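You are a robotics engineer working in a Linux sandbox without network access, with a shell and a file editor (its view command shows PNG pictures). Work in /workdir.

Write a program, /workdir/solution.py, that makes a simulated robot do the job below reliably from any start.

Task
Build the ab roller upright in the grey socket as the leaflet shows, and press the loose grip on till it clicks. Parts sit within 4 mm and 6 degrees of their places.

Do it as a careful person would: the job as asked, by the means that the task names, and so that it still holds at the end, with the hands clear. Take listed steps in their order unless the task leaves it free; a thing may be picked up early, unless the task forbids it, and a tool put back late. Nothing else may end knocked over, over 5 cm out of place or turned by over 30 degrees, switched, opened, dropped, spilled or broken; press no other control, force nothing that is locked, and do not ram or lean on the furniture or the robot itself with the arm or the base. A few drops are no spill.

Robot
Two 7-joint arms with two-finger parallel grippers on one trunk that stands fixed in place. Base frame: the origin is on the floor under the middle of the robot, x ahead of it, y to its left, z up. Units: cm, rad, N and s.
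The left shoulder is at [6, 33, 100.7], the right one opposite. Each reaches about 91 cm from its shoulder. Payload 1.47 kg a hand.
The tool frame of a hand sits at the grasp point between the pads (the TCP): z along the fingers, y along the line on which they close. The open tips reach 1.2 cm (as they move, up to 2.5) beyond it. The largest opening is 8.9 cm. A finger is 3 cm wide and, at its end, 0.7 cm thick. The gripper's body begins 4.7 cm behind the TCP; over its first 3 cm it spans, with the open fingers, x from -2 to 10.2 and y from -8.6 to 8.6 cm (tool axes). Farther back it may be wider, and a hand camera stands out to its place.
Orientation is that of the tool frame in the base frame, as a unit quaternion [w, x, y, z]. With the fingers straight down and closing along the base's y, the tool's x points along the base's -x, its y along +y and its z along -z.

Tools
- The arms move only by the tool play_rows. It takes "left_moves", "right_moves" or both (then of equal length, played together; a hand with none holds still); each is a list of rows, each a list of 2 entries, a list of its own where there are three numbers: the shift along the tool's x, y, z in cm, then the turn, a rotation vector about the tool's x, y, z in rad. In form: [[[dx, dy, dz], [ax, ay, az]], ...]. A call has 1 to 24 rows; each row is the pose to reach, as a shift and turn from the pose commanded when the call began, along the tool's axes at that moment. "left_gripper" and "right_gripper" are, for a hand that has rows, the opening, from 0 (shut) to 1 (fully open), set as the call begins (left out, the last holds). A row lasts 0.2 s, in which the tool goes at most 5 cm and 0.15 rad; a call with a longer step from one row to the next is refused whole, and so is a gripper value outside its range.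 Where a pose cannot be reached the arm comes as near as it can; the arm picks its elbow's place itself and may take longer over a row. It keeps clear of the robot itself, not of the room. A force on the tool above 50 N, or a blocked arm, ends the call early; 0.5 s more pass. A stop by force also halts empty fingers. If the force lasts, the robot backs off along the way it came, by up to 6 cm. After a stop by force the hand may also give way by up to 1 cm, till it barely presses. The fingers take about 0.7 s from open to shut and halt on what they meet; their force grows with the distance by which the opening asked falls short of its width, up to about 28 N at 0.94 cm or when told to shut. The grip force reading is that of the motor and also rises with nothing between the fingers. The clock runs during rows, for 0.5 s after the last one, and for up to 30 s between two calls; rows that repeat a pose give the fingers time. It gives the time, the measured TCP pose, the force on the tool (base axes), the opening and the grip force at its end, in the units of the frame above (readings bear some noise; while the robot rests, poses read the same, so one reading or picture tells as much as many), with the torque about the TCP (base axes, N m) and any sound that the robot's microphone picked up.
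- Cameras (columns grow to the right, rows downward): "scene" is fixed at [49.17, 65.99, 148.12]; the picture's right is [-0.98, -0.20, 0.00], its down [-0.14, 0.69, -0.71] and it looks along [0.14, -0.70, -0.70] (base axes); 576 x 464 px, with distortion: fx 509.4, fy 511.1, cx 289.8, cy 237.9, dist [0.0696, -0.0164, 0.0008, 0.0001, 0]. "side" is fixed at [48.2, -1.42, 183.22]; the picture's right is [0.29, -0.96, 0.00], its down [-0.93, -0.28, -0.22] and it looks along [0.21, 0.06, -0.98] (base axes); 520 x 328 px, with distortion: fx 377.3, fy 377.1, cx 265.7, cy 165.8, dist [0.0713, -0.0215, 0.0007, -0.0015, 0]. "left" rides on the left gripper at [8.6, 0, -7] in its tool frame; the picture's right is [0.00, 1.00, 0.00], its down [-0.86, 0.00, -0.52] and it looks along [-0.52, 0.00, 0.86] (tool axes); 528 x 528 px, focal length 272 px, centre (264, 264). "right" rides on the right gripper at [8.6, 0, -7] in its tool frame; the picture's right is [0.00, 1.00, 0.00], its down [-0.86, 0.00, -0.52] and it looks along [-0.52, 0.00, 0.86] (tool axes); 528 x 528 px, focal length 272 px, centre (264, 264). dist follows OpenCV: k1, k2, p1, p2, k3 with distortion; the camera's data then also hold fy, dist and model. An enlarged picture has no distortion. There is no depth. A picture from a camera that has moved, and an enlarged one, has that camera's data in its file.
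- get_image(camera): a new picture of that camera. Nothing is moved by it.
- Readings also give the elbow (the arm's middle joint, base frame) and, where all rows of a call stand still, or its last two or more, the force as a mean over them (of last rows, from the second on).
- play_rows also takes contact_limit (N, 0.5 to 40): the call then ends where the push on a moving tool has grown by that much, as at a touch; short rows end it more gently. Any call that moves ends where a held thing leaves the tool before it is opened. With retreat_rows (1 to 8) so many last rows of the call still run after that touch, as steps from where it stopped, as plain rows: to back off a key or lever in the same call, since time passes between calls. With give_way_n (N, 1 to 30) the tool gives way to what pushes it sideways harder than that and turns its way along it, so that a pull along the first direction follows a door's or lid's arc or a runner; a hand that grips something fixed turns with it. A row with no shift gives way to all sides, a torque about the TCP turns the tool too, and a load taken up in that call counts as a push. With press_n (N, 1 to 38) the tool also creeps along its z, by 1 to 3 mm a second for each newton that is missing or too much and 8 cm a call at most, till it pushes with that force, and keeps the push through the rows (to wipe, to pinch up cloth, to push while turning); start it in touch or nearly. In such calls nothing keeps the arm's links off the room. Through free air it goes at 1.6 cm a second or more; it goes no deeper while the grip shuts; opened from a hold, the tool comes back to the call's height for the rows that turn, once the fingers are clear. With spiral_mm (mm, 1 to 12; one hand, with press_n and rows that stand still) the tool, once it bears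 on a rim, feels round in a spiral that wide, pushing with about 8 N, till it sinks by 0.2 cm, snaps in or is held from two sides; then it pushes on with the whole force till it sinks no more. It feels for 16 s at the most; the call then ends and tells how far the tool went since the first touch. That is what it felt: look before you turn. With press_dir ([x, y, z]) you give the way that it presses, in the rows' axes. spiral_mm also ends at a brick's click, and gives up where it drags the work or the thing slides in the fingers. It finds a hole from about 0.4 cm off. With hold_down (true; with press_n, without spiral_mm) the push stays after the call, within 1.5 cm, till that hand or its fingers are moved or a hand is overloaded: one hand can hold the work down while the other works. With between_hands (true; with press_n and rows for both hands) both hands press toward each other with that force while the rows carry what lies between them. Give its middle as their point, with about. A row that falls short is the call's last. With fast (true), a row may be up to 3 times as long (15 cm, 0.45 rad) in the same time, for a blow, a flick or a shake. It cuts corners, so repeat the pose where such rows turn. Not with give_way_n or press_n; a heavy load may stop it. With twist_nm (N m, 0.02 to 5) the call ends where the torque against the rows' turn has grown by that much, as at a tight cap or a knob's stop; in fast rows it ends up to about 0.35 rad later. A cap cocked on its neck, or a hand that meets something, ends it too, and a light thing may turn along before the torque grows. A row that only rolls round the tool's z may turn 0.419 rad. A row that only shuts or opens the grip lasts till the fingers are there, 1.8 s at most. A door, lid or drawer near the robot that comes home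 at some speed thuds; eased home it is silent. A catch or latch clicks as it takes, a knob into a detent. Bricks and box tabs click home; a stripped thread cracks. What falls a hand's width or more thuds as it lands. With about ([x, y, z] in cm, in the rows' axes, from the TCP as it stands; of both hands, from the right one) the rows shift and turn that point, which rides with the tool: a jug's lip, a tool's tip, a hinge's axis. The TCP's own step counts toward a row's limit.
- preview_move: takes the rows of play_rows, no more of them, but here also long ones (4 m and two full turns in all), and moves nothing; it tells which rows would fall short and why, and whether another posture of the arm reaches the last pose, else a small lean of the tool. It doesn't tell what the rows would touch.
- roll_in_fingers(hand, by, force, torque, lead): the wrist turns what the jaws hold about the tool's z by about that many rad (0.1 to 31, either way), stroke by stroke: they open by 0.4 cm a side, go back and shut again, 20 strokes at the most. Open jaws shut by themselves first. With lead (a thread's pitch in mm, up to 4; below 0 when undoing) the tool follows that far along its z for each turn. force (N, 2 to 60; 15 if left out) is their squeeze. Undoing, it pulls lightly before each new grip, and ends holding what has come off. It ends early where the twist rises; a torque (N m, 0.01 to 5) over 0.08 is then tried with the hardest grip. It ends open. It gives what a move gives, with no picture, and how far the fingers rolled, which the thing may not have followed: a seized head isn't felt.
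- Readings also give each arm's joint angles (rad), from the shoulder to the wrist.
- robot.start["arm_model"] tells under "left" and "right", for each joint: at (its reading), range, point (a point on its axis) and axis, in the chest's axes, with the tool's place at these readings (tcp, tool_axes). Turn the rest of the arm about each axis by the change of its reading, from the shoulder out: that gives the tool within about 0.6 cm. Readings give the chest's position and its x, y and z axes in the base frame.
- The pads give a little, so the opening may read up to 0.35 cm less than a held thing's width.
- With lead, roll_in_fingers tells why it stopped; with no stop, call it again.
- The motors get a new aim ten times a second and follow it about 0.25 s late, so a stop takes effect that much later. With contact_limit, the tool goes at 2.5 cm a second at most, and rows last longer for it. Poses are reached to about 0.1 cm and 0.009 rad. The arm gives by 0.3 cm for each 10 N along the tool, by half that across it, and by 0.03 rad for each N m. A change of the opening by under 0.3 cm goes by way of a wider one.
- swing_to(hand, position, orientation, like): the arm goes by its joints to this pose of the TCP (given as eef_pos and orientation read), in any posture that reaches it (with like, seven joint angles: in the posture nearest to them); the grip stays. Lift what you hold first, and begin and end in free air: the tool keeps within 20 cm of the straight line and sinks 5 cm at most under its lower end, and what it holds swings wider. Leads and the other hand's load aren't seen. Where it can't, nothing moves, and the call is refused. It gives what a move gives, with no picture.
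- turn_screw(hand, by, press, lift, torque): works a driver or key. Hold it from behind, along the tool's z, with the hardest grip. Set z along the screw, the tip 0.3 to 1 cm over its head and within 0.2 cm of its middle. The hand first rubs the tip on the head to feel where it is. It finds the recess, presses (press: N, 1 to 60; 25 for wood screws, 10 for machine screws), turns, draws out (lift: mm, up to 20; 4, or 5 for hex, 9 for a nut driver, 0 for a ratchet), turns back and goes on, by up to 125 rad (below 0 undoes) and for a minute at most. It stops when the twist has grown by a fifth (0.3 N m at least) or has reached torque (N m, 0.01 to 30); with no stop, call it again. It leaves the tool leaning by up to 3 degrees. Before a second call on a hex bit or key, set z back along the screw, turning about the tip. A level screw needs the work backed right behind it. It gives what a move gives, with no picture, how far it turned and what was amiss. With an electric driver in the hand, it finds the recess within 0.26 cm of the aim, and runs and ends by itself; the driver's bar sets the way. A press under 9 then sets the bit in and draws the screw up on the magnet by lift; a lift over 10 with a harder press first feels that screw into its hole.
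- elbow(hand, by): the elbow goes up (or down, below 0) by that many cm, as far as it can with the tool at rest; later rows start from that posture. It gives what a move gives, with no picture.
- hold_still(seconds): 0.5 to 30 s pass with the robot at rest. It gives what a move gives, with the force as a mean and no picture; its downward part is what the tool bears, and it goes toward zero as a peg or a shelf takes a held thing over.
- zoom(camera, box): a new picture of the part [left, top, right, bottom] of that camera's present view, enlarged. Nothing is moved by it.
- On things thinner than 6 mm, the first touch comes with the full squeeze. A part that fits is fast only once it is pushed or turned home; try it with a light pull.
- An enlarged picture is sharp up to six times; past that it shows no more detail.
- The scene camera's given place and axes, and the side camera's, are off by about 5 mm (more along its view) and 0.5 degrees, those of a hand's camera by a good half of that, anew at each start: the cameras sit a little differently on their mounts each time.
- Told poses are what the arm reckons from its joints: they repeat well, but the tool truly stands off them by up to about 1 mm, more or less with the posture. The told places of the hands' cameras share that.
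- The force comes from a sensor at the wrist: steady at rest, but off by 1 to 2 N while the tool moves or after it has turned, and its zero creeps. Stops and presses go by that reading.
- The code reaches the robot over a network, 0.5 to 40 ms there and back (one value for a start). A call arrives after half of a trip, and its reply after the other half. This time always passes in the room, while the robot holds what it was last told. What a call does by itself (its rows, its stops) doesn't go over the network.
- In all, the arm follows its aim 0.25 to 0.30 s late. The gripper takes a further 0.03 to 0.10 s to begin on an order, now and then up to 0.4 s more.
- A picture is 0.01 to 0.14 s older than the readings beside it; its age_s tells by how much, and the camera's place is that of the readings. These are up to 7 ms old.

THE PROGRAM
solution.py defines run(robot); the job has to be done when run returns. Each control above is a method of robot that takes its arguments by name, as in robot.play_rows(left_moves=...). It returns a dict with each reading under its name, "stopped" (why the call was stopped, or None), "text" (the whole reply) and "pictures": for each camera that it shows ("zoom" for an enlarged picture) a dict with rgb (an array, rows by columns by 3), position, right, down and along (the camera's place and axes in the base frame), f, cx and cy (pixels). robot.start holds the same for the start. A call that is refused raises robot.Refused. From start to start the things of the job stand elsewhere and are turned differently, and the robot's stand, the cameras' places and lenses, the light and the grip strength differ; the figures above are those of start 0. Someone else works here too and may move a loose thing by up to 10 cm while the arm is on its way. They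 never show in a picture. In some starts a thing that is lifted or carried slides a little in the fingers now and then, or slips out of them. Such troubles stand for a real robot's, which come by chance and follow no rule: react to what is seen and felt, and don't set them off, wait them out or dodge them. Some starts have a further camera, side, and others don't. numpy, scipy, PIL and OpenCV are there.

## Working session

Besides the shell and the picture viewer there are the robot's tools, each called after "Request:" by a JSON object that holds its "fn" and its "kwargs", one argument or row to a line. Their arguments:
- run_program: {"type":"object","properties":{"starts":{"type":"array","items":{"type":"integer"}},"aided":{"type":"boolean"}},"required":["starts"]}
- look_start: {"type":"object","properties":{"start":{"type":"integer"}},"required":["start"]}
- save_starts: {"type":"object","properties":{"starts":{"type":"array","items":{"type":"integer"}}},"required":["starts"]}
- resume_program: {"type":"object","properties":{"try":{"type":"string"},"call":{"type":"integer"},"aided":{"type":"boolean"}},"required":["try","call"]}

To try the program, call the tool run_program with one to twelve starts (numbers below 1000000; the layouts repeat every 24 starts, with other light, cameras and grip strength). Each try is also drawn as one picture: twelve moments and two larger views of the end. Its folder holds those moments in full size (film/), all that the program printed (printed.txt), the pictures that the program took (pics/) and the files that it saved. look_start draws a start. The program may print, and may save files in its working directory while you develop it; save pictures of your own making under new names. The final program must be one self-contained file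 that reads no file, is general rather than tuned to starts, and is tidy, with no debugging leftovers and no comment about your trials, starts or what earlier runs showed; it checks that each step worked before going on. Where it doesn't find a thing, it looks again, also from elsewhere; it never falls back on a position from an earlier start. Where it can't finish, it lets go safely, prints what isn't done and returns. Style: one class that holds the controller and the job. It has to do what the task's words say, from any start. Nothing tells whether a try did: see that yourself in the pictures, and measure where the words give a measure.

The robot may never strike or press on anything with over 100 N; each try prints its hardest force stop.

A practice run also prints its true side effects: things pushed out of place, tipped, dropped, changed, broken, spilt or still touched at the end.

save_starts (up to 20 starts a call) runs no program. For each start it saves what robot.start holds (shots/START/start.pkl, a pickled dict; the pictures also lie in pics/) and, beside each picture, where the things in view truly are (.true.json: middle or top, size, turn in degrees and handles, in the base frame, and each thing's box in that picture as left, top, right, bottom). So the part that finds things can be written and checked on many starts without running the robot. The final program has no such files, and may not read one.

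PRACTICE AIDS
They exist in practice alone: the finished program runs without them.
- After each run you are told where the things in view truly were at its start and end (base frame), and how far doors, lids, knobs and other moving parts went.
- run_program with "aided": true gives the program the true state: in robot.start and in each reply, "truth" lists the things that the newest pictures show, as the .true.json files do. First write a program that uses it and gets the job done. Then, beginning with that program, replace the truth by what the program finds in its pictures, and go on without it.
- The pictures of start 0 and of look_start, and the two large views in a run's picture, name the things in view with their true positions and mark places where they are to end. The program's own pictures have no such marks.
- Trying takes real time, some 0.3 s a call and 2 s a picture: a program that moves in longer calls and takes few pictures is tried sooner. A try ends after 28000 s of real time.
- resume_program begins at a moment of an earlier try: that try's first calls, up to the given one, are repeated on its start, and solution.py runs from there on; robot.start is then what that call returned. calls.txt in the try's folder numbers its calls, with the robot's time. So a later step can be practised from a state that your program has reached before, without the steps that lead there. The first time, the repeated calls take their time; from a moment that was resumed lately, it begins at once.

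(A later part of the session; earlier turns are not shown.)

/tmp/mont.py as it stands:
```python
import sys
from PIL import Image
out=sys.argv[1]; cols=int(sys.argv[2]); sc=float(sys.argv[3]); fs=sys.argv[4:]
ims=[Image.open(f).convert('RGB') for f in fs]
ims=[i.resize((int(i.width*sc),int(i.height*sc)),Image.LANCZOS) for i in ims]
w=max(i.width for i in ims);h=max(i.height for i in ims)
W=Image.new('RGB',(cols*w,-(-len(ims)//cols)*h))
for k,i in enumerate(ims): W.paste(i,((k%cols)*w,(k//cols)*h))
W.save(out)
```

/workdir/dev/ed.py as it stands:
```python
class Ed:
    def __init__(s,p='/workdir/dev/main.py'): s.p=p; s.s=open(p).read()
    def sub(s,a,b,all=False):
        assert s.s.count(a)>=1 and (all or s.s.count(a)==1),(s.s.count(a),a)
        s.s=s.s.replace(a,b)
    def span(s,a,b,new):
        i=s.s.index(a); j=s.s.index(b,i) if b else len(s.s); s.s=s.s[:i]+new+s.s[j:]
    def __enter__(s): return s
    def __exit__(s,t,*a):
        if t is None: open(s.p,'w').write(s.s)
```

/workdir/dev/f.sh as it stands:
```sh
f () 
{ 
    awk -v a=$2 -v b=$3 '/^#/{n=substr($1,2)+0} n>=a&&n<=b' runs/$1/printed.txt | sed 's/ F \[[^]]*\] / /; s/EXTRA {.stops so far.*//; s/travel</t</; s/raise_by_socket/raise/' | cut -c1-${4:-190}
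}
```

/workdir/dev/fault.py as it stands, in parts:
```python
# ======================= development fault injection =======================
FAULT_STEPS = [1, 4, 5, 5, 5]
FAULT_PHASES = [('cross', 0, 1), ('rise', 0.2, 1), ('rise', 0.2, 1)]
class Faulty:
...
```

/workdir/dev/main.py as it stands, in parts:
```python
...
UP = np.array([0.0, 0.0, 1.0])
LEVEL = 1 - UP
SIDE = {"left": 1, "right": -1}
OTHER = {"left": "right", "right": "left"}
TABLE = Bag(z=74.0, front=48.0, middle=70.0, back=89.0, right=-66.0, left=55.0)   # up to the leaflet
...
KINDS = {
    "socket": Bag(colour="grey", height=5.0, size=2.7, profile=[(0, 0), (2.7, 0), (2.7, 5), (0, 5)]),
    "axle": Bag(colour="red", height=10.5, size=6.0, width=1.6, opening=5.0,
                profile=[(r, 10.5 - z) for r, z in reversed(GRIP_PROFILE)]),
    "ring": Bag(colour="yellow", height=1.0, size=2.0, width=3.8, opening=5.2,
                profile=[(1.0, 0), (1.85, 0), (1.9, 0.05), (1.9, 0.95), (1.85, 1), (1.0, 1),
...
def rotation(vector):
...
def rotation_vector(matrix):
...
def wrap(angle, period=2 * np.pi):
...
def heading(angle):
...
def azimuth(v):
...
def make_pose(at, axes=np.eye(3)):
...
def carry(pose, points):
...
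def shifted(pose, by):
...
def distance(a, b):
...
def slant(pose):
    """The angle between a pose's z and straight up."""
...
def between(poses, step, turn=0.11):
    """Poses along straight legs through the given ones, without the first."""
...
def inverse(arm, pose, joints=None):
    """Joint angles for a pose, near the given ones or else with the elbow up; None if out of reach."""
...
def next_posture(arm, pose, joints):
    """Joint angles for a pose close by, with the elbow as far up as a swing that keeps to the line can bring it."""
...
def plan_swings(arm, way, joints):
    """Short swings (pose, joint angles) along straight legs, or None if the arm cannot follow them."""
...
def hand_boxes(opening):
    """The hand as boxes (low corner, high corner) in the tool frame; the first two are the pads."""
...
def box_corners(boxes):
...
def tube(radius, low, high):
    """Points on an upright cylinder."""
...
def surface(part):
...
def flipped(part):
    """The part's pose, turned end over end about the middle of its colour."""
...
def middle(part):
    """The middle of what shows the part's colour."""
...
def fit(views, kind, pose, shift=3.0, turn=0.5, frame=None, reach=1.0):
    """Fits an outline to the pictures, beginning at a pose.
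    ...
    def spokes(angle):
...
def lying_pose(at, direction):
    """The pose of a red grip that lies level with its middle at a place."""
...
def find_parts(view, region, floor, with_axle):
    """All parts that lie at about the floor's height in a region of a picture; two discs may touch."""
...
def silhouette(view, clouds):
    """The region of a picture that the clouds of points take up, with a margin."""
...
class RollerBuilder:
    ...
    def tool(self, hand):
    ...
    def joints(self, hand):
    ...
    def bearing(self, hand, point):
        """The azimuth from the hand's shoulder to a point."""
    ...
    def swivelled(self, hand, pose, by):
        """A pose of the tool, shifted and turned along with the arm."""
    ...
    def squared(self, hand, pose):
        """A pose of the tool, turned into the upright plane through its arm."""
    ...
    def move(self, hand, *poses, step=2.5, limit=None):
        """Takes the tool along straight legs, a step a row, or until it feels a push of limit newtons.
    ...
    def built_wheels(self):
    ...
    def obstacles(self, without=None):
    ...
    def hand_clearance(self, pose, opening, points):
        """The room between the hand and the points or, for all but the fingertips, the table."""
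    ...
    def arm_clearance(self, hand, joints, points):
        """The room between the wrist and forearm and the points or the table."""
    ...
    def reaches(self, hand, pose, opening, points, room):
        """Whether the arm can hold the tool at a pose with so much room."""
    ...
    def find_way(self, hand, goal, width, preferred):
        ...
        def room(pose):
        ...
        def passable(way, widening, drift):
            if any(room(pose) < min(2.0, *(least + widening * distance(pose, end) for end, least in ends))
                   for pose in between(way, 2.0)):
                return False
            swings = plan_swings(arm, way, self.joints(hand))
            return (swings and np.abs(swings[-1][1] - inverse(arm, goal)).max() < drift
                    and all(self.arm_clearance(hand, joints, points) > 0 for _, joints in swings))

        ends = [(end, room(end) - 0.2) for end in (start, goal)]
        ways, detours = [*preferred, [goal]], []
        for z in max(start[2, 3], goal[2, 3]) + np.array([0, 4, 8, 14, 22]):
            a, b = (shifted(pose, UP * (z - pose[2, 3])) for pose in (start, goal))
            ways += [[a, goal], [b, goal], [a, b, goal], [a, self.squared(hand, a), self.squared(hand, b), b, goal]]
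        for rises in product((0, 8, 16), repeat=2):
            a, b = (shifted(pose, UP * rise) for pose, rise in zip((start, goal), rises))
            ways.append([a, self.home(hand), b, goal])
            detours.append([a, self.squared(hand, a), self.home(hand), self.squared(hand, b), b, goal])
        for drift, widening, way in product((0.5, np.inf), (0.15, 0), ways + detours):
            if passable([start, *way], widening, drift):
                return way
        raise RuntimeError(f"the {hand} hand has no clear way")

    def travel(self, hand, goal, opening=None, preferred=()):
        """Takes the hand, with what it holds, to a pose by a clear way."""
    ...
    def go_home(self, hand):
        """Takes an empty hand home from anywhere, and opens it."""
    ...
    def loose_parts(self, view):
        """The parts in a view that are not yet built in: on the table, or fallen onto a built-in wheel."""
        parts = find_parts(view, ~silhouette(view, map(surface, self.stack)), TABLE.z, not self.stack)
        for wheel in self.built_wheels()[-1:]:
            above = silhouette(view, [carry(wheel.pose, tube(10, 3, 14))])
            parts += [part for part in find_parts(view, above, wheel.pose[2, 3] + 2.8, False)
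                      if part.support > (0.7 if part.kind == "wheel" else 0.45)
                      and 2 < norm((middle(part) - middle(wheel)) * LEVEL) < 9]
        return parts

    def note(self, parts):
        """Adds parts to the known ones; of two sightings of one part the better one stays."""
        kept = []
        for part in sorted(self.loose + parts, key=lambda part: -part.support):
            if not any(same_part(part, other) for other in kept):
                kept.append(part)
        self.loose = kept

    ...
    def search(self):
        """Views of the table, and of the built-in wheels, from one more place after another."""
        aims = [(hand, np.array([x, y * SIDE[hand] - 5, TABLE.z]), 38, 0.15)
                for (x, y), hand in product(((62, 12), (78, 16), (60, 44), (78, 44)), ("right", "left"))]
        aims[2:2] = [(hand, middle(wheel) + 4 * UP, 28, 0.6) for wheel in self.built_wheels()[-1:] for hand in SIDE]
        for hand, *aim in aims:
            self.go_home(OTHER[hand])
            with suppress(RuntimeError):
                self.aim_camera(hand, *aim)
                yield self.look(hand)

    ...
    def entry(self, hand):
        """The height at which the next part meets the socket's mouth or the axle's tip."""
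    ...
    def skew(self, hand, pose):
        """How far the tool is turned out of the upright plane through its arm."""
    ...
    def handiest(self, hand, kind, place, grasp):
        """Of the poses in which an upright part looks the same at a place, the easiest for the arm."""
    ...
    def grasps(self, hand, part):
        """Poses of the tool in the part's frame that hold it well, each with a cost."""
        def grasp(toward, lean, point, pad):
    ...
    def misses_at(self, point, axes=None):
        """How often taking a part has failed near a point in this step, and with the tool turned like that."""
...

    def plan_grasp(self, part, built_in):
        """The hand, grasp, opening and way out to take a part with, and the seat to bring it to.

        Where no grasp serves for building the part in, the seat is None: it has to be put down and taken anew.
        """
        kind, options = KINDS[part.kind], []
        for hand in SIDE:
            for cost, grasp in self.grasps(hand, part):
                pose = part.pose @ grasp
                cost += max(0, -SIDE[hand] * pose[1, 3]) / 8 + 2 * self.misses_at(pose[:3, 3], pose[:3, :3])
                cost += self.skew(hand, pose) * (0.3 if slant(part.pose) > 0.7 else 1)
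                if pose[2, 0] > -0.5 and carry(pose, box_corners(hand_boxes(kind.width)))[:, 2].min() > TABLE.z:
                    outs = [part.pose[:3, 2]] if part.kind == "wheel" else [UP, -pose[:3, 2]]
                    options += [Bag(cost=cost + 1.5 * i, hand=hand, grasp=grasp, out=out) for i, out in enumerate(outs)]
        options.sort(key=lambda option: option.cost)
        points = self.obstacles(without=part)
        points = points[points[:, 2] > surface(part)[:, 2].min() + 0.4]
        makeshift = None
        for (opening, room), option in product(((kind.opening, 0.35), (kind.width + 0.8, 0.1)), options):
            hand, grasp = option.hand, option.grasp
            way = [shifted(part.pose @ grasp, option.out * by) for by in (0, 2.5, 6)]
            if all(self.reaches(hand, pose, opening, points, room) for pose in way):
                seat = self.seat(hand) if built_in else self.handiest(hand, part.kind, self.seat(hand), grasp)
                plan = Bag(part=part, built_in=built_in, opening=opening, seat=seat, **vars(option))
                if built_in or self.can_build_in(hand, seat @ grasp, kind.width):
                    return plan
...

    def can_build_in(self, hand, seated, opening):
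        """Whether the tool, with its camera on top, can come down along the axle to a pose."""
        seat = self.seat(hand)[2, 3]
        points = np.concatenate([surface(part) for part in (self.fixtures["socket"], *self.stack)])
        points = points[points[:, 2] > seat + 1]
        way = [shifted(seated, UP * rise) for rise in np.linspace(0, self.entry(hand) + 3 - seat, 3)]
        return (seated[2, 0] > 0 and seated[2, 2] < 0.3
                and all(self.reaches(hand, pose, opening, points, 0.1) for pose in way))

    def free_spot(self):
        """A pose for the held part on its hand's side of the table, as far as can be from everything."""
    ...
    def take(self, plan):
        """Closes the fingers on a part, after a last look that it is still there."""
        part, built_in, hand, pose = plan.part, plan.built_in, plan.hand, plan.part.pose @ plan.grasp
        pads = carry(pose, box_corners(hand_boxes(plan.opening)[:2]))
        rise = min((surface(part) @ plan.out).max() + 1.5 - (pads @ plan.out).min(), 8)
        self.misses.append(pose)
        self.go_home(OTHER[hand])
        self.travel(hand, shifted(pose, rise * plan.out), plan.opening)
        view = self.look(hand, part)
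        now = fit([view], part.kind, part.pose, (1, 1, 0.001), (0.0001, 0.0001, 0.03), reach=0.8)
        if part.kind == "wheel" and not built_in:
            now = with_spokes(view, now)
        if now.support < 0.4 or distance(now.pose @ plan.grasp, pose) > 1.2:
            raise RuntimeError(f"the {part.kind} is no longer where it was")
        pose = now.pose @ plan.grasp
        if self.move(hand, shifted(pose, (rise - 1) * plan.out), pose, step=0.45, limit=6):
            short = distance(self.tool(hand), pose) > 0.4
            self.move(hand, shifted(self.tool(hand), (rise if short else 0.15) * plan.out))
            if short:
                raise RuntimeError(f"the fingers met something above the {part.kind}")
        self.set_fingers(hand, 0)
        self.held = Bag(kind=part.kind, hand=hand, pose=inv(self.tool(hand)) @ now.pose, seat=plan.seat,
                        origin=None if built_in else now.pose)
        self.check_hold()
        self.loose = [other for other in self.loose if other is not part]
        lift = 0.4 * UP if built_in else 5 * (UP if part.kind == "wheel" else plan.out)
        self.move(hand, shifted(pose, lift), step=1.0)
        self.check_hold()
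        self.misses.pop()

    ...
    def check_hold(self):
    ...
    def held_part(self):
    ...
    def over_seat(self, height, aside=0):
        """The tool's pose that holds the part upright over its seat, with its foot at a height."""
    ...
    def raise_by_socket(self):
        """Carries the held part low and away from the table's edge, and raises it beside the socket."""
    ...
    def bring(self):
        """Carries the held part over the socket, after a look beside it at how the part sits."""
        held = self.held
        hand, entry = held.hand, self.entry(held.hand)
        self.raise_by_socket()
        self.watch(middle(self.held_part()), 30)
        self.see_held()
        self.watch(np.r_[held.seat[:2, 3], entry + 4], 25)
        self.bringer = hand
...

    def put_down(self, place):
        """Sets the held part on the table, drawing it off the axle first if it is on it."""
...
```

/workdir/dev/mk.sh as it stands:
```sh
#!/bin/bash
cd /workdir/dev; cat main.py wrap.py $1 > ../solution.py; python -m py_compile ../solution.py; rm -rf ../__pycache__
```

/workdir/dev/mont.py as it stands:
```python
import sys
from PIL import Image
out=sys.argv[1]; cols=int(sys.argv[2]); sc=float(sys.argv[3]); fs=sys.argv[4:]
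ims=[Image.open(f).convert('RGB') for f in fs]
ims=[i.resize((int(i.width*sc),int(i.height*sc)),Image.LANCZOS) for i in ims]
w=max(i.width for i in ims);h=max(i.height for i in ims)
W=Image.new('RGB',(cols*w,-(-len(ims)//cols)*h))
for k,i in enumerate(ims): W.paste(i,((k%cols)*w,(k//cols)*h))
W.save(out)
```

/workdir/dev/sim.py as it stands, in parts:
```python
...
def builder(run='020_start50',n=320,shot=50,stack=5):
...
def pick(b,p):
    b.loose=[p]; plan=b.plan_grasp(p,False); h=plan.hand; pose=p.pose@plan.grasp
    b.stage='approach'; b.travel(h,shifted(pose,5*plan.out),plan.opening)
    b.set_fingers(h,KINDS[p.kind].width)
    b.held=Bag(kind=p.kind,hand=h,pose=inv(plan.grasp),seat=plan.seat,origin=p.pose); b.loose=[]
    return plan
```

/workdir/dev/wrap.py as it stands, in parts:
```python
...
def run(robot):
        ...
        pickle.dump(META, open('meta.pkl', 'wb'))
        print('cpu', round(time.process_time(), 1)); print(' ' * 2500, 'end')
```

View /tmp/l.png

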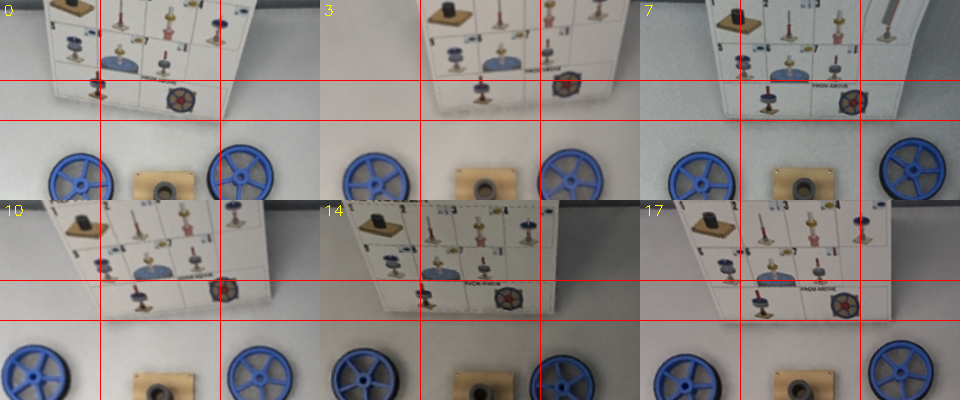

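```bash
cd /workdir; export PYTHONPATH=dev:$PYTHONPATH; cat > /tmp/e.py <<'E'
from ed import Ed
with Ed() as e:
    e.sub('TABLE.back + 2 and','TABLE.back + 6 and')
    e.sub('''    if slant(best.pose) > np.pi / 2:
''','''    if best.pose[:3, 2] @ (0.4 if kind == "ring" else 0, 0, 1) < 0:
''')
    e.sub('''                if pose[2, 0] > -0.5 and carry(pose, box_corners(hand_boxes(kind.width)))[:, 2].min() > TABLE.z:
''','''                lowest = carry(pose, box_corners(hand_boxes(kind.width)))[:, 2].min()
                if pose[2, 0] > -0.5 and self.skew(hand, pose) < 2.0 and lowest > TABLE.z:
''')
    e.span('''        place, grasp = make_pose(spot), inv(held.pose)''','''    # ------------------------------------------------------------ handling''','''        grasp, ahead = inv(held.pose), self.bearing(held.hand, spot)
        if held.kind != "grip" or slant(held.origin) < 0.7:
            return self.handiest(held.hand, held.kind, make_pose(spot), grasp)
        from_above = make_pose(0, rotation(-UP * azimuth(grasp[:3, 2])))
        crosswise = [lying_pose(spot + 2 * UP, heading(ahead + angle)) @ from_above for angle in (-1.5, 1.5)]
        return min(crosswise, key=lambda place: norm(rotation_vector(place @ inv(held.origin))))

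''')
    e.span('''        def passable(way, widening, drift):''','''        ends = [''','''        def passable(way, widening, slack):
            if any(room(pose) < min(2.0, *(least + widening * distance(pose, end) for end, least in ends))
                   for pose in between(way, 2.0)):
                return False
            postures = np.array([joints for _, joints in plan_swings(arm, way, self.joints(hand))])
            if len(postures) == 0 or any(self.arm_clearance(hand, joints, points) < 0 for joints in postures):
                return False
            tidy = inverse(arm, goal)
            elbow_out = np.abs(postures[:, 2]).max() - max(abs(tidy[2]), abs(self.joints(hand)[2]))
            return max(elbow_out, np.abs(postures[-1] - tidy).max()) < slack

''')
    e.sub('''        for drift, widening, way in product((0.5, np.inf), (0.15, 0), ways + detours):
            if passable([start, *way], widening, drift):''','''        for slack, widening, way in product((0.5, np.inf), (0.15, 0), ways + detours):
            if passable([start, *way], widening, slack):''')
    e.sub('''along straight legs, or None if the arm cannot follow them."""''','''along straight legs; none if the arm cannot follow them."""''')
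    e.sub('''        if joints is None:
            return None
        swings.append''','''        if joints is None:
            return []
        swings.append''')
    e.sub('''        ways = [[self.swivelled(hand, start, by + rise * UP) for by in (share * inward, spot - centre)] + [goal]
                for rise, spot, share in product((0, 3, 8), spots[:3], (0.7, 0))]
''','''        ways = []
        for rise, spot, share in product((0, 3, 8), spots[:3], (0.7, 0)):
            a, b = (self.swivelled(hand, start, by + rise * UP) for by in (share * inward, spot - centre))
            ways += [[a, b, goal], [a, self.squared(hand, b), goal]]
''')
    e.sub('''            self.put_down(self.held.origin)
''','''            self.misses.append(self.held.origin @ inv(self.held.pose))
            self.put_down(self.held.origin)
''')
E
python -B /tmp/e.py; cat > dev/cover2.py <<'E'
from sim import *
import time
kind=sys.argv[1]; n=int(sys.argv[2]); N=int(sys.argv[3]); rng=np.random.default_rng(int(sys.argv[4])); mode=sys.argv[5]
res={}
for i in range(N):
    b=builder(stack=n); tree=cKDTree(b.obstacles())
    while True:
        c=np.array([70,-24,0])+rng.normal(size=3)*(10,14,0); a=rng.uniform(-np.pi,np.pi)
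        if mode=='lie': pose=lying_pose(c+75.8*UP,heading(a))
        elif mode=='edge': a=wrap(a,np.pi); pose=lying_pose(c+75.9*UP+4.75*heading(a),heading(a))
        else: pose=make_pose(c+74*UP,rotation(UP*a))
        p=Bag(kind=kind,pose=pose,support=1,floor=74)
        if mode=='head': p.pose=flipped(p)
        s=surface(p); loc=carry(inv(b.fixtures['socket'].pose),c)
        if tree.query(s)[0].min()>.4 and s[:,0].max()<93 and c[0]>49 and c[1]>-64 and (np.abs(loc[:2])>(7,6)).any(): break
    t=time.time(); r=''; b.worst=0
    try:
        for k in range(3):
            b.stage='plan'; plan=pick(b,p); h=plan.hand
            if plan.seat is None:
                r+='makeshift '; b.stage='put'; place=b.free_spot(); b.put_down(place); p=Bag(kind=kind,pose=place,support=1,floor=74)
                if kind=='grip' and slant(place)>.7: p.pose=lying_pose(middle(p)-.2*UP,place[:3,2])
                b.stage='home'; b.go_home(h); continue
            b.stage='raise'; b.raise_by_socket(); b.stage='cross'; b.travel(h,b.over_seat(b.entry(h)+3.5)); r+='ok'; break
    except RuntimeError as e: r+='FAIL '+b.stage
    res[r]=res.get(r,0)+1; w=np.zeros(7)+b.worst
    if 'FAIL' in r or w[2]>1 or time.time()-t>20: print(c[:2].round(1),int(np.degrees(a)),r,w[2::2],round(time.time()-t,1),flush=True)
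print(kind,mode,res)
E
(timeout 560 python -B dev/cover2.py grip 5 70 1 lie > /tmp/c1.txt 2>&1 &  (timeout 270 python -B dev/cover2.py ring 4 30 1 edge; timeout 270 python -B dev/cover2.py grip 5 15 1 head) > /tmp/c2.txt 2>&1;  wait); cat /tmp/c[12].txt
```

```text
[ 70.1 -27.9] 173 makeshift ok [0.31 1.01 2.36] 21.3
[ 69.1 -27.6] -141 makeshift ok [1.06 1.62 2.35] 31.3
[ 66.8 -37.3] -152 makeshift ok [0.53 1.72 2.35] 32.3
[59.1 -3.6] 2 makeshift FAIL put [0.39 1.83 2.3 ] 10.6
[ 70.9 -45.8] -170 makeshift ok [0.75 1.01 2.36] 28.6
[ 82.3 -10.5] -134 FAIL plan [0. 0. 0.] 4.6
[ 73.7 -33.4] -152 makeshift ok [1.01 1.01 2.35] 22.3
[ 74.  -29.6] 157 makeshift ok [0.72 1.65 2.35] 27.7
[ 72.6 -43.8] -146 makeshift ok [0.22 1.37 2.34] 21.9
[ 67.7 -36.1] -146 makeshift ok [0.69 1.58 2.35] 29.0
[ 59.7 -23.4] -132 FAIL raise [0.02 0.04 1.49] 13.0
[ 73.3 -58.4] -139 makeshift ok [0.25 1.15 2.31] 21.5
[ 79.1 -17.8] -32 FAIL plan [0. 0. 0.] 0.2
[ 73.6 -19.9] 13 FAIL plan [0. 0. 0.] 0.2
[ 70.1 -27.9] -6 FAIL plan [0. 0. 0.] 0.2
[ 72.1 -21. ] 44 FAIL plan [0. 0. 0.] 0.1
[66.2  4.6] 14 FAIL plan [0. 0. 0.] 0.1
[ 69.  -22.7] 53 FAIL plan [0. 0. 0.] 0.1
[ 77.3 -31. ] -52 FAIL plan [0. 0. 0.] 0.2
[ 79.1 -24.3] -81 FAIL plan [0. 0. 0.] 0.2
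[ 61.9 -13.5] 62 FAIL plan [0. 0. 0.] 0.1
[ 77.8 -21.3] -60 FAIL plan [0. 0. 0.] 0.2
[ 78.8 -14.5] -44 FAIL plan [0. 0. 0.] 0.2
[ 74.5 -17.4] -37 FAIL plan [0. 0. 0.] 0.2
[ 69.1 -27.6] 38 FAIL plan [0. 0. 0.] 0.2
[ 68.6 -23.5] 55 FAIL plan [0. 0. 0.] 0.1
[ 82.2 -18.6] -1 FAIL plan [0. 0. 0.] 0.1
[ 87.5 -25.6] -87 FAIL plan [0. 0. 0.] 0.0
[ 62.9 -17.4] 31 FAIL plan [0. 0. 0.] 0.1
[ 85.2 -45.3] -18 FAIL plan [0. 0. 0.] 0.0
[ 65.9 -20.1] 34 FAIL plan [0. 0. 0.] 0.1
[59.1 -3.6] 2 FAIL plan [0. 0. 0.] 0.1
ring edge {'FAIL plan': 20, 'ok': 10}
[ 79.1 -17.8] -32 FAIL approach [0. 0. 0.] 9.8
[ 73.6 -19.9] 13 makeshift ok [0.71 0.82 1.27] 23.2
[ 62.6 -26.3] -16 makeshift ok [0.44 0.54 1.27] 20.7
[ 70.1 -27.9] 173 makeshift ok [0.39 0.54 1.27] 20.1
[ 72.1 -21. ] 44 makeshift ok [0.4  0.54 1.27] 21.9
[66.2  4.6] -165 FAIL approach [0. 0. 0.] 29.9
[ 64.9 -47.1] 50 makeshift ok [0.32 0.54 1.4 ] 21.3
[ 57.7 -33.6] 122 makeshift ok [0.44 0.54 1.27] 25.6
[ 70.5 -20.2] 120 makeshift ok [0.42 0.54 1.27] 25.5
```

```bash
cd /workdir; export PYTHONPATH=dev:$PYTHONPATH; cat > /tmp/a.py <<'E'
from sim import *
import time
for c,a in (((59.7,-23.4),-132),((70.1,-27.9),173),((59.1,-3.6),2)):
    b=builder(); t=time.time()
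    p=Bag(kind='grip',pose=lying_pose(np.array([*c,75.8]),heading(np.radians(a))),support=1)
    plan=pick(b,p); h=plan.hand; print('CASE',h,plan.cost,np.arctan2(plan.grasp[2,0],-plan.grasp[2,2]),plan.out,plan.seat is None,b.joints(h),b.tool(h)[:3,2],time.time()-t)
    fw=b.find_way
    def spy(hand,goal,w,pref):
        arm=b.arms[hand]; print('goal',goal[:3,3],inverse(arm,goal))
        for way in (list(pref[1:2]) or [[shifted(b.tool(hand),8*UP),shifted(goal,8*UP),goal]]):
            j=b.joints(hand); print('way')
            for q in between([b.tool(hand),*way],7,.25):
                n=next_posture(arm,q,j); print(q[:3,3],n,'' if n is not None and np.abs(n-inverse(arm,q)).max()<.1 else inverse(arm,q),n is not None and round(b.arm_clearance(hand,n,b.obstacles()),1))
                if n is None: break
                j=n
        raise RuntimeError
    b.find_way=spy
    try: b.raise_by_socket() if plan.seat is not None else b.put_down(b.free_spot())
    except RuntimeError: pass
E
python -B /tmp/a.py 2>&1 | tail -62 | cut -c1-150
```

```text
CASE left 6.043932117525108 1.6 [0. 0. 1.] False [ 0.83  1.19  0.    0.68  0.    1.02 -1.48] [ 0.16 -0.19 -0.97] 3.226923704147339
goal [ 67.52  11.56 112.05] [ 0.35  0.32  0.    2.19  0.05 -0.97 -0.03]
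way
[ 61.82 -24.42  82.25] None None False
CASE right 5.463255313198687 -0.75 [0. 0. 1.] True [ 0.43  0.58 -0.22  2.22  0.42 -0.45 -0.04] [ 0.73 -0.09 -0.68] 17.21695327758789
goal [ 60.59 -47.82  81.02] [-0.62  0.76  0.11  1.53  0.7   1.3  -2.31]
way
[ 67.27 -27.55  85.82] [ 0.48  0.47 -0.25  2.23  0.56 -0.37 -0.18]  15.5
[ 67.27 -27.55  89.82] [ 0.69  0.4  -0.48  2.24  0.56 -0.25 -0.17]  17.1
[ 66.32 -30.45  89.71] None [-0.1   0.31  0.09  2.33 -0.21 -0.31  0.1 ] False
CASE right 4.039819045970918 2.4 [0. 0. 1.] True [ 0.84  0.51 -0.35  1.99 -1.82  0.24  2.3 ] [ 0.74  0.03 -0.68] 8.073814630508423
goal [ 61.18 -44.38  81.01] [-0.58  0.66  0.12  1.72  0.83  1.13 -2.28]
way
[59.74 -3.58 85.81] [ 1.09  0.47 -0.65  2.03 -1.58  0.13  2.1 ] [ 1.52  0.7  -0.97  2.23  0.07 -0.17  0.75] 14.7
[59.74 -3.58 89.81] [ 0.84  0.31 -0.36  2.07 -1.47  0.26  1.87] [ 0.59  0.3  -0.08  2.07 -1.52  0.33  1.88] 16.3
[ 59.98 -10.38  89.68] None [ 0.73  0.29 -0.19  2.36  0.58 -0.35 -0.3 ] False
```

```bash
cd /workdir; export PYTHONPATH=dev:$PYTHONPATH; cat > /tmp/e.py <<'E'
from ed import Ed
with Ed() as e:
    e.sub('(0.4 if kind == "ring" else 0, 0, 1)','(-0.4 if kind == "ring" else 0, 0, 1)')
    e.span('''        crosswise = [lying''','''    # ------------------------------------------------------------ handling''','''        places = [lying_pose(spot + 2 * UP, heading(ahead + angle)) @ from_above for angle in (-1.5, 0, 1.5)]
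        return min(places, key=lambda place: self.skew(held.hand, place @ grasp) - place[:, 2] @ held.origin[:, 2] / 2)

''')
    e.sub('''abs(off) + 2 * abs(lean - 1.2) + depth''','''abs(off) + 2 * abs(lean - (1.2 if lean > 0 else -1.6)) + depth''')
    e.span('''                cost += max(0, -SIDE''','''                    outs = ''','''                skew = self.skew(hand, pose)
                cost += max(0, -SIDE[hand] * pose[1, 3]) / 8 + 2 * self.misses_at(pose[:3, 3], pose[:3, :3])
                cost += skew * (0.3 if slant(part.pose) > 0.7 else 1) + 4 * (skew > 2)
                if pose[2, 0] > -0.6 and carry(pose, box_corners(hand_boxes(kind.width)))[:, 2].min() > TABLE.z:
''')
    e.sub('''            hand, grasp = option.hand, option.grasp
''','''            if makeshift and option.cost > makeshift.cost + 2.5:
                break
            hand, grasp = option.hand, option.grasp
''')
E
python -B /tmp/e.py
(timeout 560 python -B dev/cover2.py grip 5 120 1 lie > /tmp/c1.txt 2>&1 &  (timeout 270 python -B dev/cover2.py ring 4 30 1 edge; timeout 270 python -B dev/cover2.py grip 5 15 1 head) > /tmp/c2.txt 2>&1;  wait); cat /tmp/c[12].txt
```

```text
[ 82.3 -10.5] -134 FAIL plan [0. 0. 0.] 7.2
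[ 81.4 -15.9] 113 FAIL plan [0. 0. 0.] 7.3
[ 76.2 -19.7] -9 FAIL approach [0. 0. 0.] 9.7
[ 83.8 -11.8] -123 FAIL approach [0. 0. 0.] 7.7
[ 83.1 -12.8] -133 FAIL approach [0. 0. 0.] 5.1
[ 73.9 -19.7] 0 FAIL approach [0. 0. 0.] 8.0
grip lie {'ok': 63, 'makeshift ok': 51, 'FAIL plan': 2, 'FAIL approach': 4}
[ 79.1 -17.8] -32 FAIL plan [0. 0. 0.] 0.3
[ 73.6 -19.9] 13 FAIL plan [0. 0. 0.] 0.4
[ 70.1 -27.9] -6 FAIL plan [0. 0. 0.] 0.4
[ 72.1 -21. ] 44 FAIL plan [0. 0. 0.] 0.1
[66.2  4.6] 14 FAIL plan [0. 0. 0.] 0.1
[ 69.  -22.7] 53 FAIL plan [0. 0. 0.] 0.1
[ 77.3 -31. ] -52 FAIL plan [0. 0. 0.] 0.3
[ 79.1 -24.3] -81 FAIL plan [0. 0. 0.] 0.5
[ 61.9 -13.5] 62 FAIL plan [0. 0. 0.] 0.1
[ 77.8 -21.3] -60 FAIL plan [0. 0. 0.] 0.3
[ 78.8 -14.5] -44 FAIL plan [0. 0. 0.] 0.3
[ 74.5 -17.4] -37 FAIL plan [0. 0. 0.] 0.3
[ 69.1 -27.6] 38 FAIL plan [0. 0. 0.] 0.3
[ 68.6 -23.5] 55 FAIL plan [0. 0. 0.] 0.1
[ 82.2 -18.6] -1 FAIL plan [0. 0. 0.] 0.1
[ 87.5 -25.6] -87 FAIL plan [0. 0. 0.] 0.0
[ 62.9 -17.4] 31 FAIL plan [0. 0. 0.] 0.1
[ 85.2 -45.3] -18 FAIL plan [0. 0. 0.] 0.0
[ 65.9 -20.1] 34 FAIL plan [0. 0. 0.] 0.1
[59.1 -3.6] 2 FAIL plan [0. 0. 0.] 0.1
ring edge {'FAIL plan': 20, 'ok': 10}
[ 79.1 -17.8] -32 FAIL approach [0. 0. 0.] 4.7
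[66.2  4.6] -165 FAIL approach [0. 0. 0.] 6.3
grip head {'FAIL approach': 2, 'makeshift ok': 13}
```

```bash
cd /workdir; export PYTHONPATH=dev:$PYTHONPATH; sed -i 's/a=wrap(a,np.pi);/a=wrap(a,np.pi)+np.pi;/' dev/cover2.py; (timeout 270 python -B dev/cover2.py ring 4 30 1 edge > /tmp/c2.txt 2>&1 &) ; cat > /tmp/a.py <<'E'
from sim import *
import time
for c,a in (((76.2,-19.7),-9),((83.8,-11.8),-123)):
    b=builder(); t=time.time()
    p=Bag(kind='grip',pose=lying_pose(np.array([*c,75.8]),heading(np.radians(a))),support=1)
    b.loose=[p]; plan=b.plan_grasp(p,False); h=plan.hand; goal=shifted(p.pose@plan.grasp,5*plan.out); arm=b.arms[h]
    print('CASE',h,plan.cost,np.arctan2(plan.grasp[2,0],-plan.grasp[2,2]),plan.out,plan.seat is None,inverse(arm,goal),goal[:3,2])
    pts=b.obstacles()
    for d in (UP,plan.out,-goal[:3,2]):
        print([round(b.hand_clearance(shifted(goal,d*k),plan.opening,pts),1) for k in range(0,24,2)])
E
python -B /tmp/a.py 2>&1 | tail -62 | cut -c1-350 | sed 's/np.float64//g'; sleep 120; cat /tmp/c2.txt
```

```text
CASE right 2.649497568946806 1.6 [0. 0. 1.] False [0.08 1.06 0.05 0.87 0.21 1.12 0.18] [ 0.07  0.24 -0.97]
[(2.2), (2.2), (2.2), (2.4), 3.0, 3.0, 3.0, 3.0, 3.0, 3.0, 3.0, 3.0]
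[(2.2), (2.2), (2.2), (2.4), 3.0, 3.0, 3.0, 3.0, 3.0, 3.0, 3.0, 3.0]
[(2.2), (2.4), (2.8), 3.0, 3.0, 3.0, 3.0, 3.0, 3.0, 3.0, 3.0, 3.0]
CASE right 4.925876590323389 -0.75 [-0.4  -0.61  0.68] True [-0.08  0.98  0.27  1.29  0.89  0.56 -1.67] [ 0.4   0.61 -0.68]
[(2.3), (1.6), (0.8), (0.8), (0.9), (0.9), (1.9), (2.1), (2.9), 3.0, 3.0, 3.0]
[(2.3), (2.9), 3.0, 3.0, 3.0, 3.0, 3.0, 3.0, 3.0, 3.0, 3.0, 3.0]
[(2.3), (2.9), 3.0, 3.0, 3.0, 3.0, 3.0, 3.0, 3.0, 3.0, 3.0, 3.0]
[ 79.1 -17.8] 147 FAIL plan [0. 0. 0.] 0.2
[ 70.4 -28.1] 94 FAIL plan [0. 0. 0.] 0.3
[66.2  4.6] 194 FAIL plan [0. 0. 0.] 0.1
[ 79.1 -24.3] 98 FAIL plan [0. 0. 0.] 0.1
[ 70.5 -20.2] 120 FAIL plan [0. 0. 0.] 0.2
[ 77.8 -21.3] 119 FAIL plan [0. 0. 0.] 0.1
[ 78.8 -14.5] 135 FAIL plan [0. 0. 0.] 0.2
[ 74.5 -17.4] 142 FAIL plan [0. 0. 0.] 0.1
[ 82.2 -18.6] 178 FAIL plan [0. 0. 0.] 0.1
[ 87.5 -25.6] 92 FAIL plan [0. 0. 0.] 0.2
ring edge {'FAIL plan': 10, 'ok': 20}
```

```bash
cd /workdir; export PYTHONPATH=dev:$PYTHONPATH; cat > /tmp/a.py <<'E'
from sim import *
for c,a in (((70.4,-28.1),94),((74.5,-17.4),142)):
    b=builder(); d=heading(np.radians(a)); h='right'
    p=Bag(kind='ring',pose=lying_pose(np.array([*c,75.9])+4.75*d,d),support=1)
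    for cost,g in b.grasps(h,p):
        pose=p.pose@g; low=carry(pose, box_corners(hand_boxes(3.8)))[:, 2].min()
        if low>73.9 and pose[2,2]<-.6: print(round(cost,1),pose[:3,2],pose[2,0].round(2),low.round(2),inverse(b.arms[h],pose),inverse(b.arms[h],shifted(pose,6*UP)),b.hand_clearance(pose,5.2,b.obstacles()))
    print()
E
python -B /tmp/a.py 2>&1 | tail -62 | cut -c1-250
```

```text
0.7 [ 0.18 -0.35 -0.92] -0.36 73.94 [ 0.29  0.77 -0.11  1.56 -0.47  0.75 -1.05] [ 0.28  0.67 -0.09  1.56 -0.45  0.86 -1.1 ] 0.5139690906325494
0.0 [ 0.01 -0.52 -0.86] -0.51 74.0 [ 0.34  0.97 -0.1   1.21 -0.48  1.16 -1.13] [ 0.34  0.88 -0.09  1.2  -0.48  1.25 -1.18] -0.8386905587007787
0.7 [-0.   -0.36 -0.93] -0.36 74.29 [ 0.27  0.91 -0.07  1.28 -0.35  1.07 -1.24] [ 0.26  0.82 -0.06  1.25 -0.34  1.17 -1.28] 0.4891209197992623

0.7 [ 0.38 -0.1  -0.92] -0.36 73.94 [ 0.35  0.8  -0.1   1.6  -0.34  0.42 -1.86] [ 0.34  0.68 -0.07  1.6  -0.32  0.53 -1.91] -3.6553868794174376
0.0 [ 0.39 -0.34 -0.86] -0.51 74.0 [ 0.46  0.86 -0.16  1.47 -0.62  0.64 -1.63] [ 0.45  0.75 -0.13  1.48 -0.6   0.73 -1.7 ] -3.798067319181814
0.7 [ 0.27 -0.24 -0.93] -0.36 74.29 [ 0.39  0.88 -0.09  1.38 -0.38  0.74 -1.88] [ 0.38  0.78 -0.08  1.37 -0.37  0.84 -1.92] -3.7349445898306355
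```

```bash
cd /workdir; export PYTHONPATH=dev:$PYTHONPATH; cat > /tmp/e.py <<'E'
from ed import Ed
with Ed() as e:
    e.sub('''    if best.pose[:3, 2] @ (-0.4 if kind == "ring" else 0, 0, 1) < 0:
''','''    if slant(best.pose) > np.pi / 2:
''')
    e.span('''    def plan_grasp(self''','''    def can_build_in''','''    def grasp_options(self, part):
        """Each hand's grasps with a way out, the best first. A ring on edge may count either face as its top."""
        fallen = slant(part.pose) > 0.7
        stances = [part.pose, flipped(part)] if part.kind == "ring" and fallen else [part.pose]
        corners, options = box_corners(hand_boxes(KINDS[part.kind].width)), []
        for hand, stance in product(SIDE, stances):
            for cost, grasp in self.grasps(hand, Bag(kind=part.kind, pose=stance)):
                pose = stance @ grasp
                if pose[2, 0] > -0.6 and carry(pose, corners)[:, 2].min() > TABLE.z:
                    skew = self.skew(hand, pose)
                    cost += skew * (0.3 if fallen else 1) + 4 * (skew > 2) + max(0, -SIDE[hand] * pose[1, 3]) / 8
                    cost += 2 * self.misses_at(pose[:3, 3], pose[:3, :3])
                    outs = [stance[:3, 2]] if part.kind == "wheel" else [UP, -pose[:3, 2]]
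                    options += [Bag(cost=cost + 1.5 * i, hand=hand, stance=stance, grasp=grasp, out=out)
                                for i, out in enumerate(outs)]
        return sorted(options, key=lambda option: option.cost)

    def plan_grasp(self, part, built_in):
        """The best grasp option that has room, with the fingers' opening and the seat to bring the part to.

        Where no good grasp serves for building the part in, the seat is None: it has to be put down first.
        """
        kind, points, makeshift = KINDS[part.kind], self.obstacles(without=part), None
        points = points[points[:, 2] > surface(part)[:, 2].min() + 0.4]
        gaps = ((kind.opening, 0.35), (kind.width + 0.8, 0.1))
        for (opening, room), option in product(gaps, self.grasp_options(part)):
            if makeshift and option.cost > makeshift.cost + 2.5:
                break
            hand, grasp = option.hand, option.grasp
            way = [shifted(option.stance @ grasp, option.out * by) for by in (0, 2.5, 6)]
            if all(self.reaches(hand, pose, opening, points, room) for pose in way):
                seat = self.seat(hand) if built_in else self.handiest(hand, part.kind, self.seat(hand), grasp)
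                plan = Bag(part=part, built_in=built_in, opening=opening, seat=seat, **vars(option))
                if built_in or self.can_build_in(hand, seat @ grasp, kind.width):
                    return plan
                makeshift = makeshift or plan
        if makeshift is None or part.kind == "axle":
            raise RuntimeError(f"the {part.kind} lies where no hand can take it")
        makeshift.seat = None
        return makeshift

''')
    e.sub('plan.hand, plan.part.pose @ plan.grasp','plan.hand, plan.stance @ plan.grasp')
    e.sub('now = fit([view], part.kind, part.pose, (1, 1','now = fit([view], part.kind, plan.stance, (1, 1')
    e.span('''        for rises in product((0, 8, 16), repeat=2):''','''            ways.append([a, self.home''','''        for a, b in product(retreats(start), retreats(goal)):
''')
    e.sub('''        ends = [(end, room(end) - 0.2)''','''        def retreats(pose):
            return [shifted(pose, by) for by in (0, 8 * UP, 16 * UP, (-6, 10 * SIDE[hand], 3), -12 * pose[:3, 2])]

        ends = [(end, room(end) - 0.2)''')
with Ed('/workdir/dev/sim.py') as e:
    e.sub('pose=p.pose@plan.grasp','pose=plan.stance@plan.grasp')
    e.sub('origin=p.pose','origin=plan.stance')
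E
python -B /tmp/e.py
(timeout 560 python -B dev/cover2.py grip 5 150 1 lie > /tmp/c1.txt 2>&1 &  (timeout 170 python -B dev/cover2.py ring 4 30 1 edge; timeout 170 python -B dev/cover2.py ring 4 80 1 flat; timeout 100 python -B dev/cover2.py wheel 3 60 1 flat;  timeout 100 python -B dev/cover2.py grip 5 60 1 flat) > /tmp/c2.txt 2>&1;  wait); cat /tmp/c[12].txt
```

```text
[ 82.3 -10.5] -134 FAIL plan [0. 0. 0.] 9.8
[ 81.4 -15.9] 113 FAIL plan [0. 0. 0.] 10.1
[ 73.9 -19.7] 0 ok [1.25 0.41 0.72] 2.2
[86.8 -2.2] 76 FAIL plan [0. 0. 0.] 19.8
[ 79.1 -17.8] 147 FAIL plan [0. 0. 0.] 0.5
[66.2  4.6] 194 FAIL plan [0. 0. 0.] 0.1
[ 79.1 -24.3] 98 FAIL plan [0. 0. 0.] 0.5
[ 77.8 -21.3] 119 FAIL plan [0. 0. 0.] 0.5
[ 78.8 -14.5] 135 FAIL plan [0. 0. 0.] 0.6
[ 74.5 -17.4] 142 FAIL plan [0. 0. 0.] 0.5
[ 82.2 -18.6] 178 FAIL plan [0. 0. 0.] 0.2
[ 87.5 -25.6] 92 FAIL plan [0. 0. 0.] 0.2
ring edge {'FAIL plan': 8, 'ok': 22}
[ 82.2 -18.6] 178 FAIL approach [0. 0. 0.] 15.7
ring flat {'ok': 79, 'FAIL approach': 1}
wheel flat {'ok': 60}
[ 79.1 -17.8] -32 ok [0.45 1.64 2.2 ] 32.6
```

```bash
cd /workdir; . dev/f.sh; grep -n "FAULT wheel" runs/022_start59/printed.txt; awk '/FAULT wheel/{p=1} p' runs/022_start59/printed.txt | grep -v "swing" | head -24 | cut -c1-210
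```

```text
206:!! FAULT wheel at [ 70.7  -9.9 105.1]
!! FAULT wheel at [ 70.7  -9.9 105.1]
#197 255.6 set_fingers<travel<bring r [70.52, -2.87, 108.24] F [0.0, -0.1, 0.1] J [0.5, 0.5, 0.0, 1.2, -0.3, 1.0, 0.7] w 2.99 0.1 IN [-9.5  7.6 19.6] tilt 30  EXTRA {'heard': 'thud'}
#198 257.1 set_fingers<travel<bring r [70.53, -2.87, 108.24] F [0.1, 0.0, -0.1] J [0.5, 0.5, 0.0, 1.2, -0.3, 1.0, 0.7] w 0.0 22.2 IN [-9.5  7.6 19.6] tilt 30  
Trouble: the wheel is not in the fingers.
===== wheel 2
#199 258.9 set_fingers<let_go<free_hand r [70.53, -2.87, 108.24] F [0.3, -0.1, -0.1] J [0.5, 0.5, 0.0, 1.2, -0.3, 1.0, 0.7] w 3.6 0.0 IN [-9.5  7.6 19.6] tilt 30  
#200 260.9 let_go<free_hand r [70.48, -2.87, 114.19] F [-0.1, -0.1, 0.3] J [0.5, 0.6, 0.0, 1.0, -0.3, 1.2, 0.6] w 3.6 0.0   
#201 262.7 set_fingers<travel<aim_camera r [70.52, -2.95, 114.2] F [0.2, -0.2, -0.2] J [0.5, 0.6, 0.0, 1.0, -0.3, 1.2, 0.6] w 8.84 0.0   
#202 264.6 travel<aim_camera<find_built_in r [65.68, -8.17, 106.91] F [0.2, -0.1, 0.1] J [0.2, 0.3, 0.2, 1.5, -0.1, 1.0, 0.0] w 8.84 0.1   
   fit find_built_in wheel pic 204 [71.   -6.02 86.88] z [ 0.01 -0.08 57.3 ] yaw -90 sup 0.00 err [-0.6   4.48  0.38] tilt 30 yaw -16.0
#205 266.6 travel<aim_camera<find_built_in r [65.62, -8.18, 109.96] F [0.0, 0.5, 0.3] J [0.3, 0.3, 0.1, 1.4, -0.0, 1.1, 0.0] w 8.84 0.1   
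   fit find_built_in wheel pic 206 [71.   -6.02 87.14] z [-0.04 -0.04 57.3 ] yaw -90 sup 0.00 err [-0.6   4.48  0.64] tilt 30 yaw -16.0
#207 267.8 travel<aim_camera<find_built_in r [65.73, -8.31, 112.9] F [0.3, -0.1, 0.4] J [0.3, 0.3, 0.1, 1.2, -0.0, 1.2, 0.0] w 8.84 0.1   
   fit find_built_in wheel pic 208 [71.   -6.02 87.44] z [-0.02  0.   57.3 ] yaw -90 sup 0.00 err [-0.6   4.48  0.94] tilt 30 yaw -16.0
#209 271.1 travel<go_home<survey r [44.0, -28.93, 106.96] F [0.3, -0.3, -0.3] J [0.2, -0.8, -0.1, 2.7, -0.1, 0.6, 0.1] w 8.84 0.0   
   survey ring [ 52.8  -30.71  74.5 ] 1.00; grip [ 69.96 -39.43  79.05] 1.00; wheel [73.52 17.49 75.5 ] 0.97; wheel [ 72.91 -10.43  85.33] 0.74; wheel [82.37 -0.85 76.54] 0.48
#212 276.0 travel<aim_camera<measure r [67.48, -12.24, 102.85] F [-0.1, -0.1, 0.1] J [0.3, 0.3, -0.0, 1.6, 0.0, 0.9, -0.0] w 8.84 0.0   
#214 279.9 travel<aim_camera<measure r [63.38, -12.6, 90.45] F [-0.1, -0.4, 0.0] J [0.4, 0.3, -0.0, 2.3, -0.0, -0.2, 0.0] w 8.84 0.1   
   fit fit_disc wheel pic 215 [72.97 -8.36 75.5 ] z [ 0.  -0.  57.3] yaw 0 sup 0.07 err [  1.37   2.14 -11.  ] tilt 30 yaw -16.0
   fit fit_disc wheel pic 215 [72.8  -7.54 78.52] z [ 7.5  29.92 48.29] yaw 4 sup 0.13 err [ 1.2   2.96 -7.98] tilt 30 yaw -16.0
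   fit fit_disc wheel pic 215 [73.51 -8.1  74.83] z [ -6.58 -19.77  53.38] yaw -3 sup 0.07 err [  1.91   2.4  -11.67] tilt 30 yaw -16.0
   fit fit_disc wheel pic 215 [74.71 -9.54 77.84] z [30.32  2.51 48.56] yaw 5 sup 0.01 err [ 3.11  0.96 -8.66] tilt 30 yaw -16.0
   fit fit_disc wheel pic 215 [74.66 -9.92 80.76] z [34.95  7.1  44.85] yaw -4 sup 0.10 err [ 3.06  0.58 -5.74] tilt 30 yaw -16.0
   fit fit_disc wheel pic 215 [72.39 -9.51 82.42] z [ 6.03 15.73 54.77] yaw -1 sup 0.17 err [ 0.79  0.99 -4.08] tilt 30 yaw -16.0
```

```bash
cd /workdir; python dev/mont.py /tmp/m.jpg 2 0.8 runs/022_start59/f204.jpg runs/022_start59/f215.jpg
```

```text
(no output)
```

View /tmp/m.jpg

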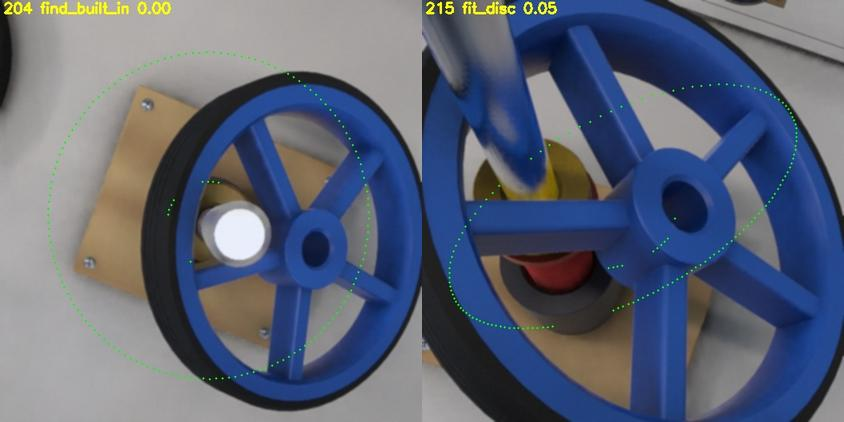

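```bash
cd /workdir; export PYTHONPATH=dev:$PYTHONPATH; cat > /tmp/e.py <<'E'
from ed import Ed
with Ed() as e:
    e.span('''        """The parts in a view that are not yet built in''','''    def note(self''','''        """The parts in a view that are not yet built in: on the table, or fallen onto what is built."""
        parts = find_parts(view, ~silhouette(view, map(surface, self.stack)), TABLE.z, not self.stack)
        for top in (self.built_wheels() or self.stack[1:])[-1:]:
            around = silhouette(view, [carry(top.pose, tube(13, 0, 14))])
            floor = top.pose[2, 3] + (2.8 if top.kind == "wheel" else -6)    # on a ring, a wheel hangs aslant
            parts += [part for part in find_parts(view, around, floor, False)
                      if "wheel" in (part.kind, top.kind) and part.support > (0.6 if part.kind == "wheel" else 0.45)
                      and 2 < norm((middle(part) - middle(top)) * LEVEL) < 9]
        return parts

''')
    e.span('''    def put_down(self''','''        self.go_home(OTHER[hand])
        pose = place''','''    def draw_off(self):
        """Lifts the held part clear if it is in the socket or on the axle, even by a gap between its spokes."""
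        hand, part = self.held.hand, self.held_part()
        if norm(middle(part)[:2] - self.seat(hand)[:2, 3]) < (7 if part.kind == "wheel" else 2):
            rise = max(self.entry(hand) + 3 - surface(part)[:, 2].min(), 0)
            self.move(hand, shifted(self.tool(hand), rise * UP), step=0.45, limit=15)
            self.check_hold()

    def put_down(self, place):
        """Sets the held part down gently."""
        hand = self.held.hand
        self.draw_off()
''')
    e.sub('''        self.raise_by_socket()
        self.watch''','''        self.draw_off()
        self.raise_by_socket()
        self.watch''')
with Ed('/workdir/dev/fault.py') as e:
    e.sub('[1, 4, 5, 5, 5]','[2, 3]')
    e.sub("[('cross', 0, 1), ('rise', 0.2, 1), ('rise', 0.2, 1)]","[('cross', 0.72, 0.82)]")
E
python -B /tmp/e.py; dev/mk.sh fault.py; sed -i "s/print(' ' \* 2500, 'end')/print(' ' * 2500, 'end')/" dev/wrap.py; grep -n "def free_hand" -A9 dev/main.py
```

```text
1321:    def free_hand(self):
1322-        """After a trouble: puts the part back where it was taken, if the fingers still hold it."""
1323-        if self.held and self.holds() and self.held.origin is not None:
1324-            self.misses.append(self.held.origin @ inv(self.held.pose))
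1325-            self.put_down(self.held.origin)
1326-        elif self.held:
1327-            self.let_go()
1328-
1329-    # ------------------------------------------------------------ the steps
1330-
```

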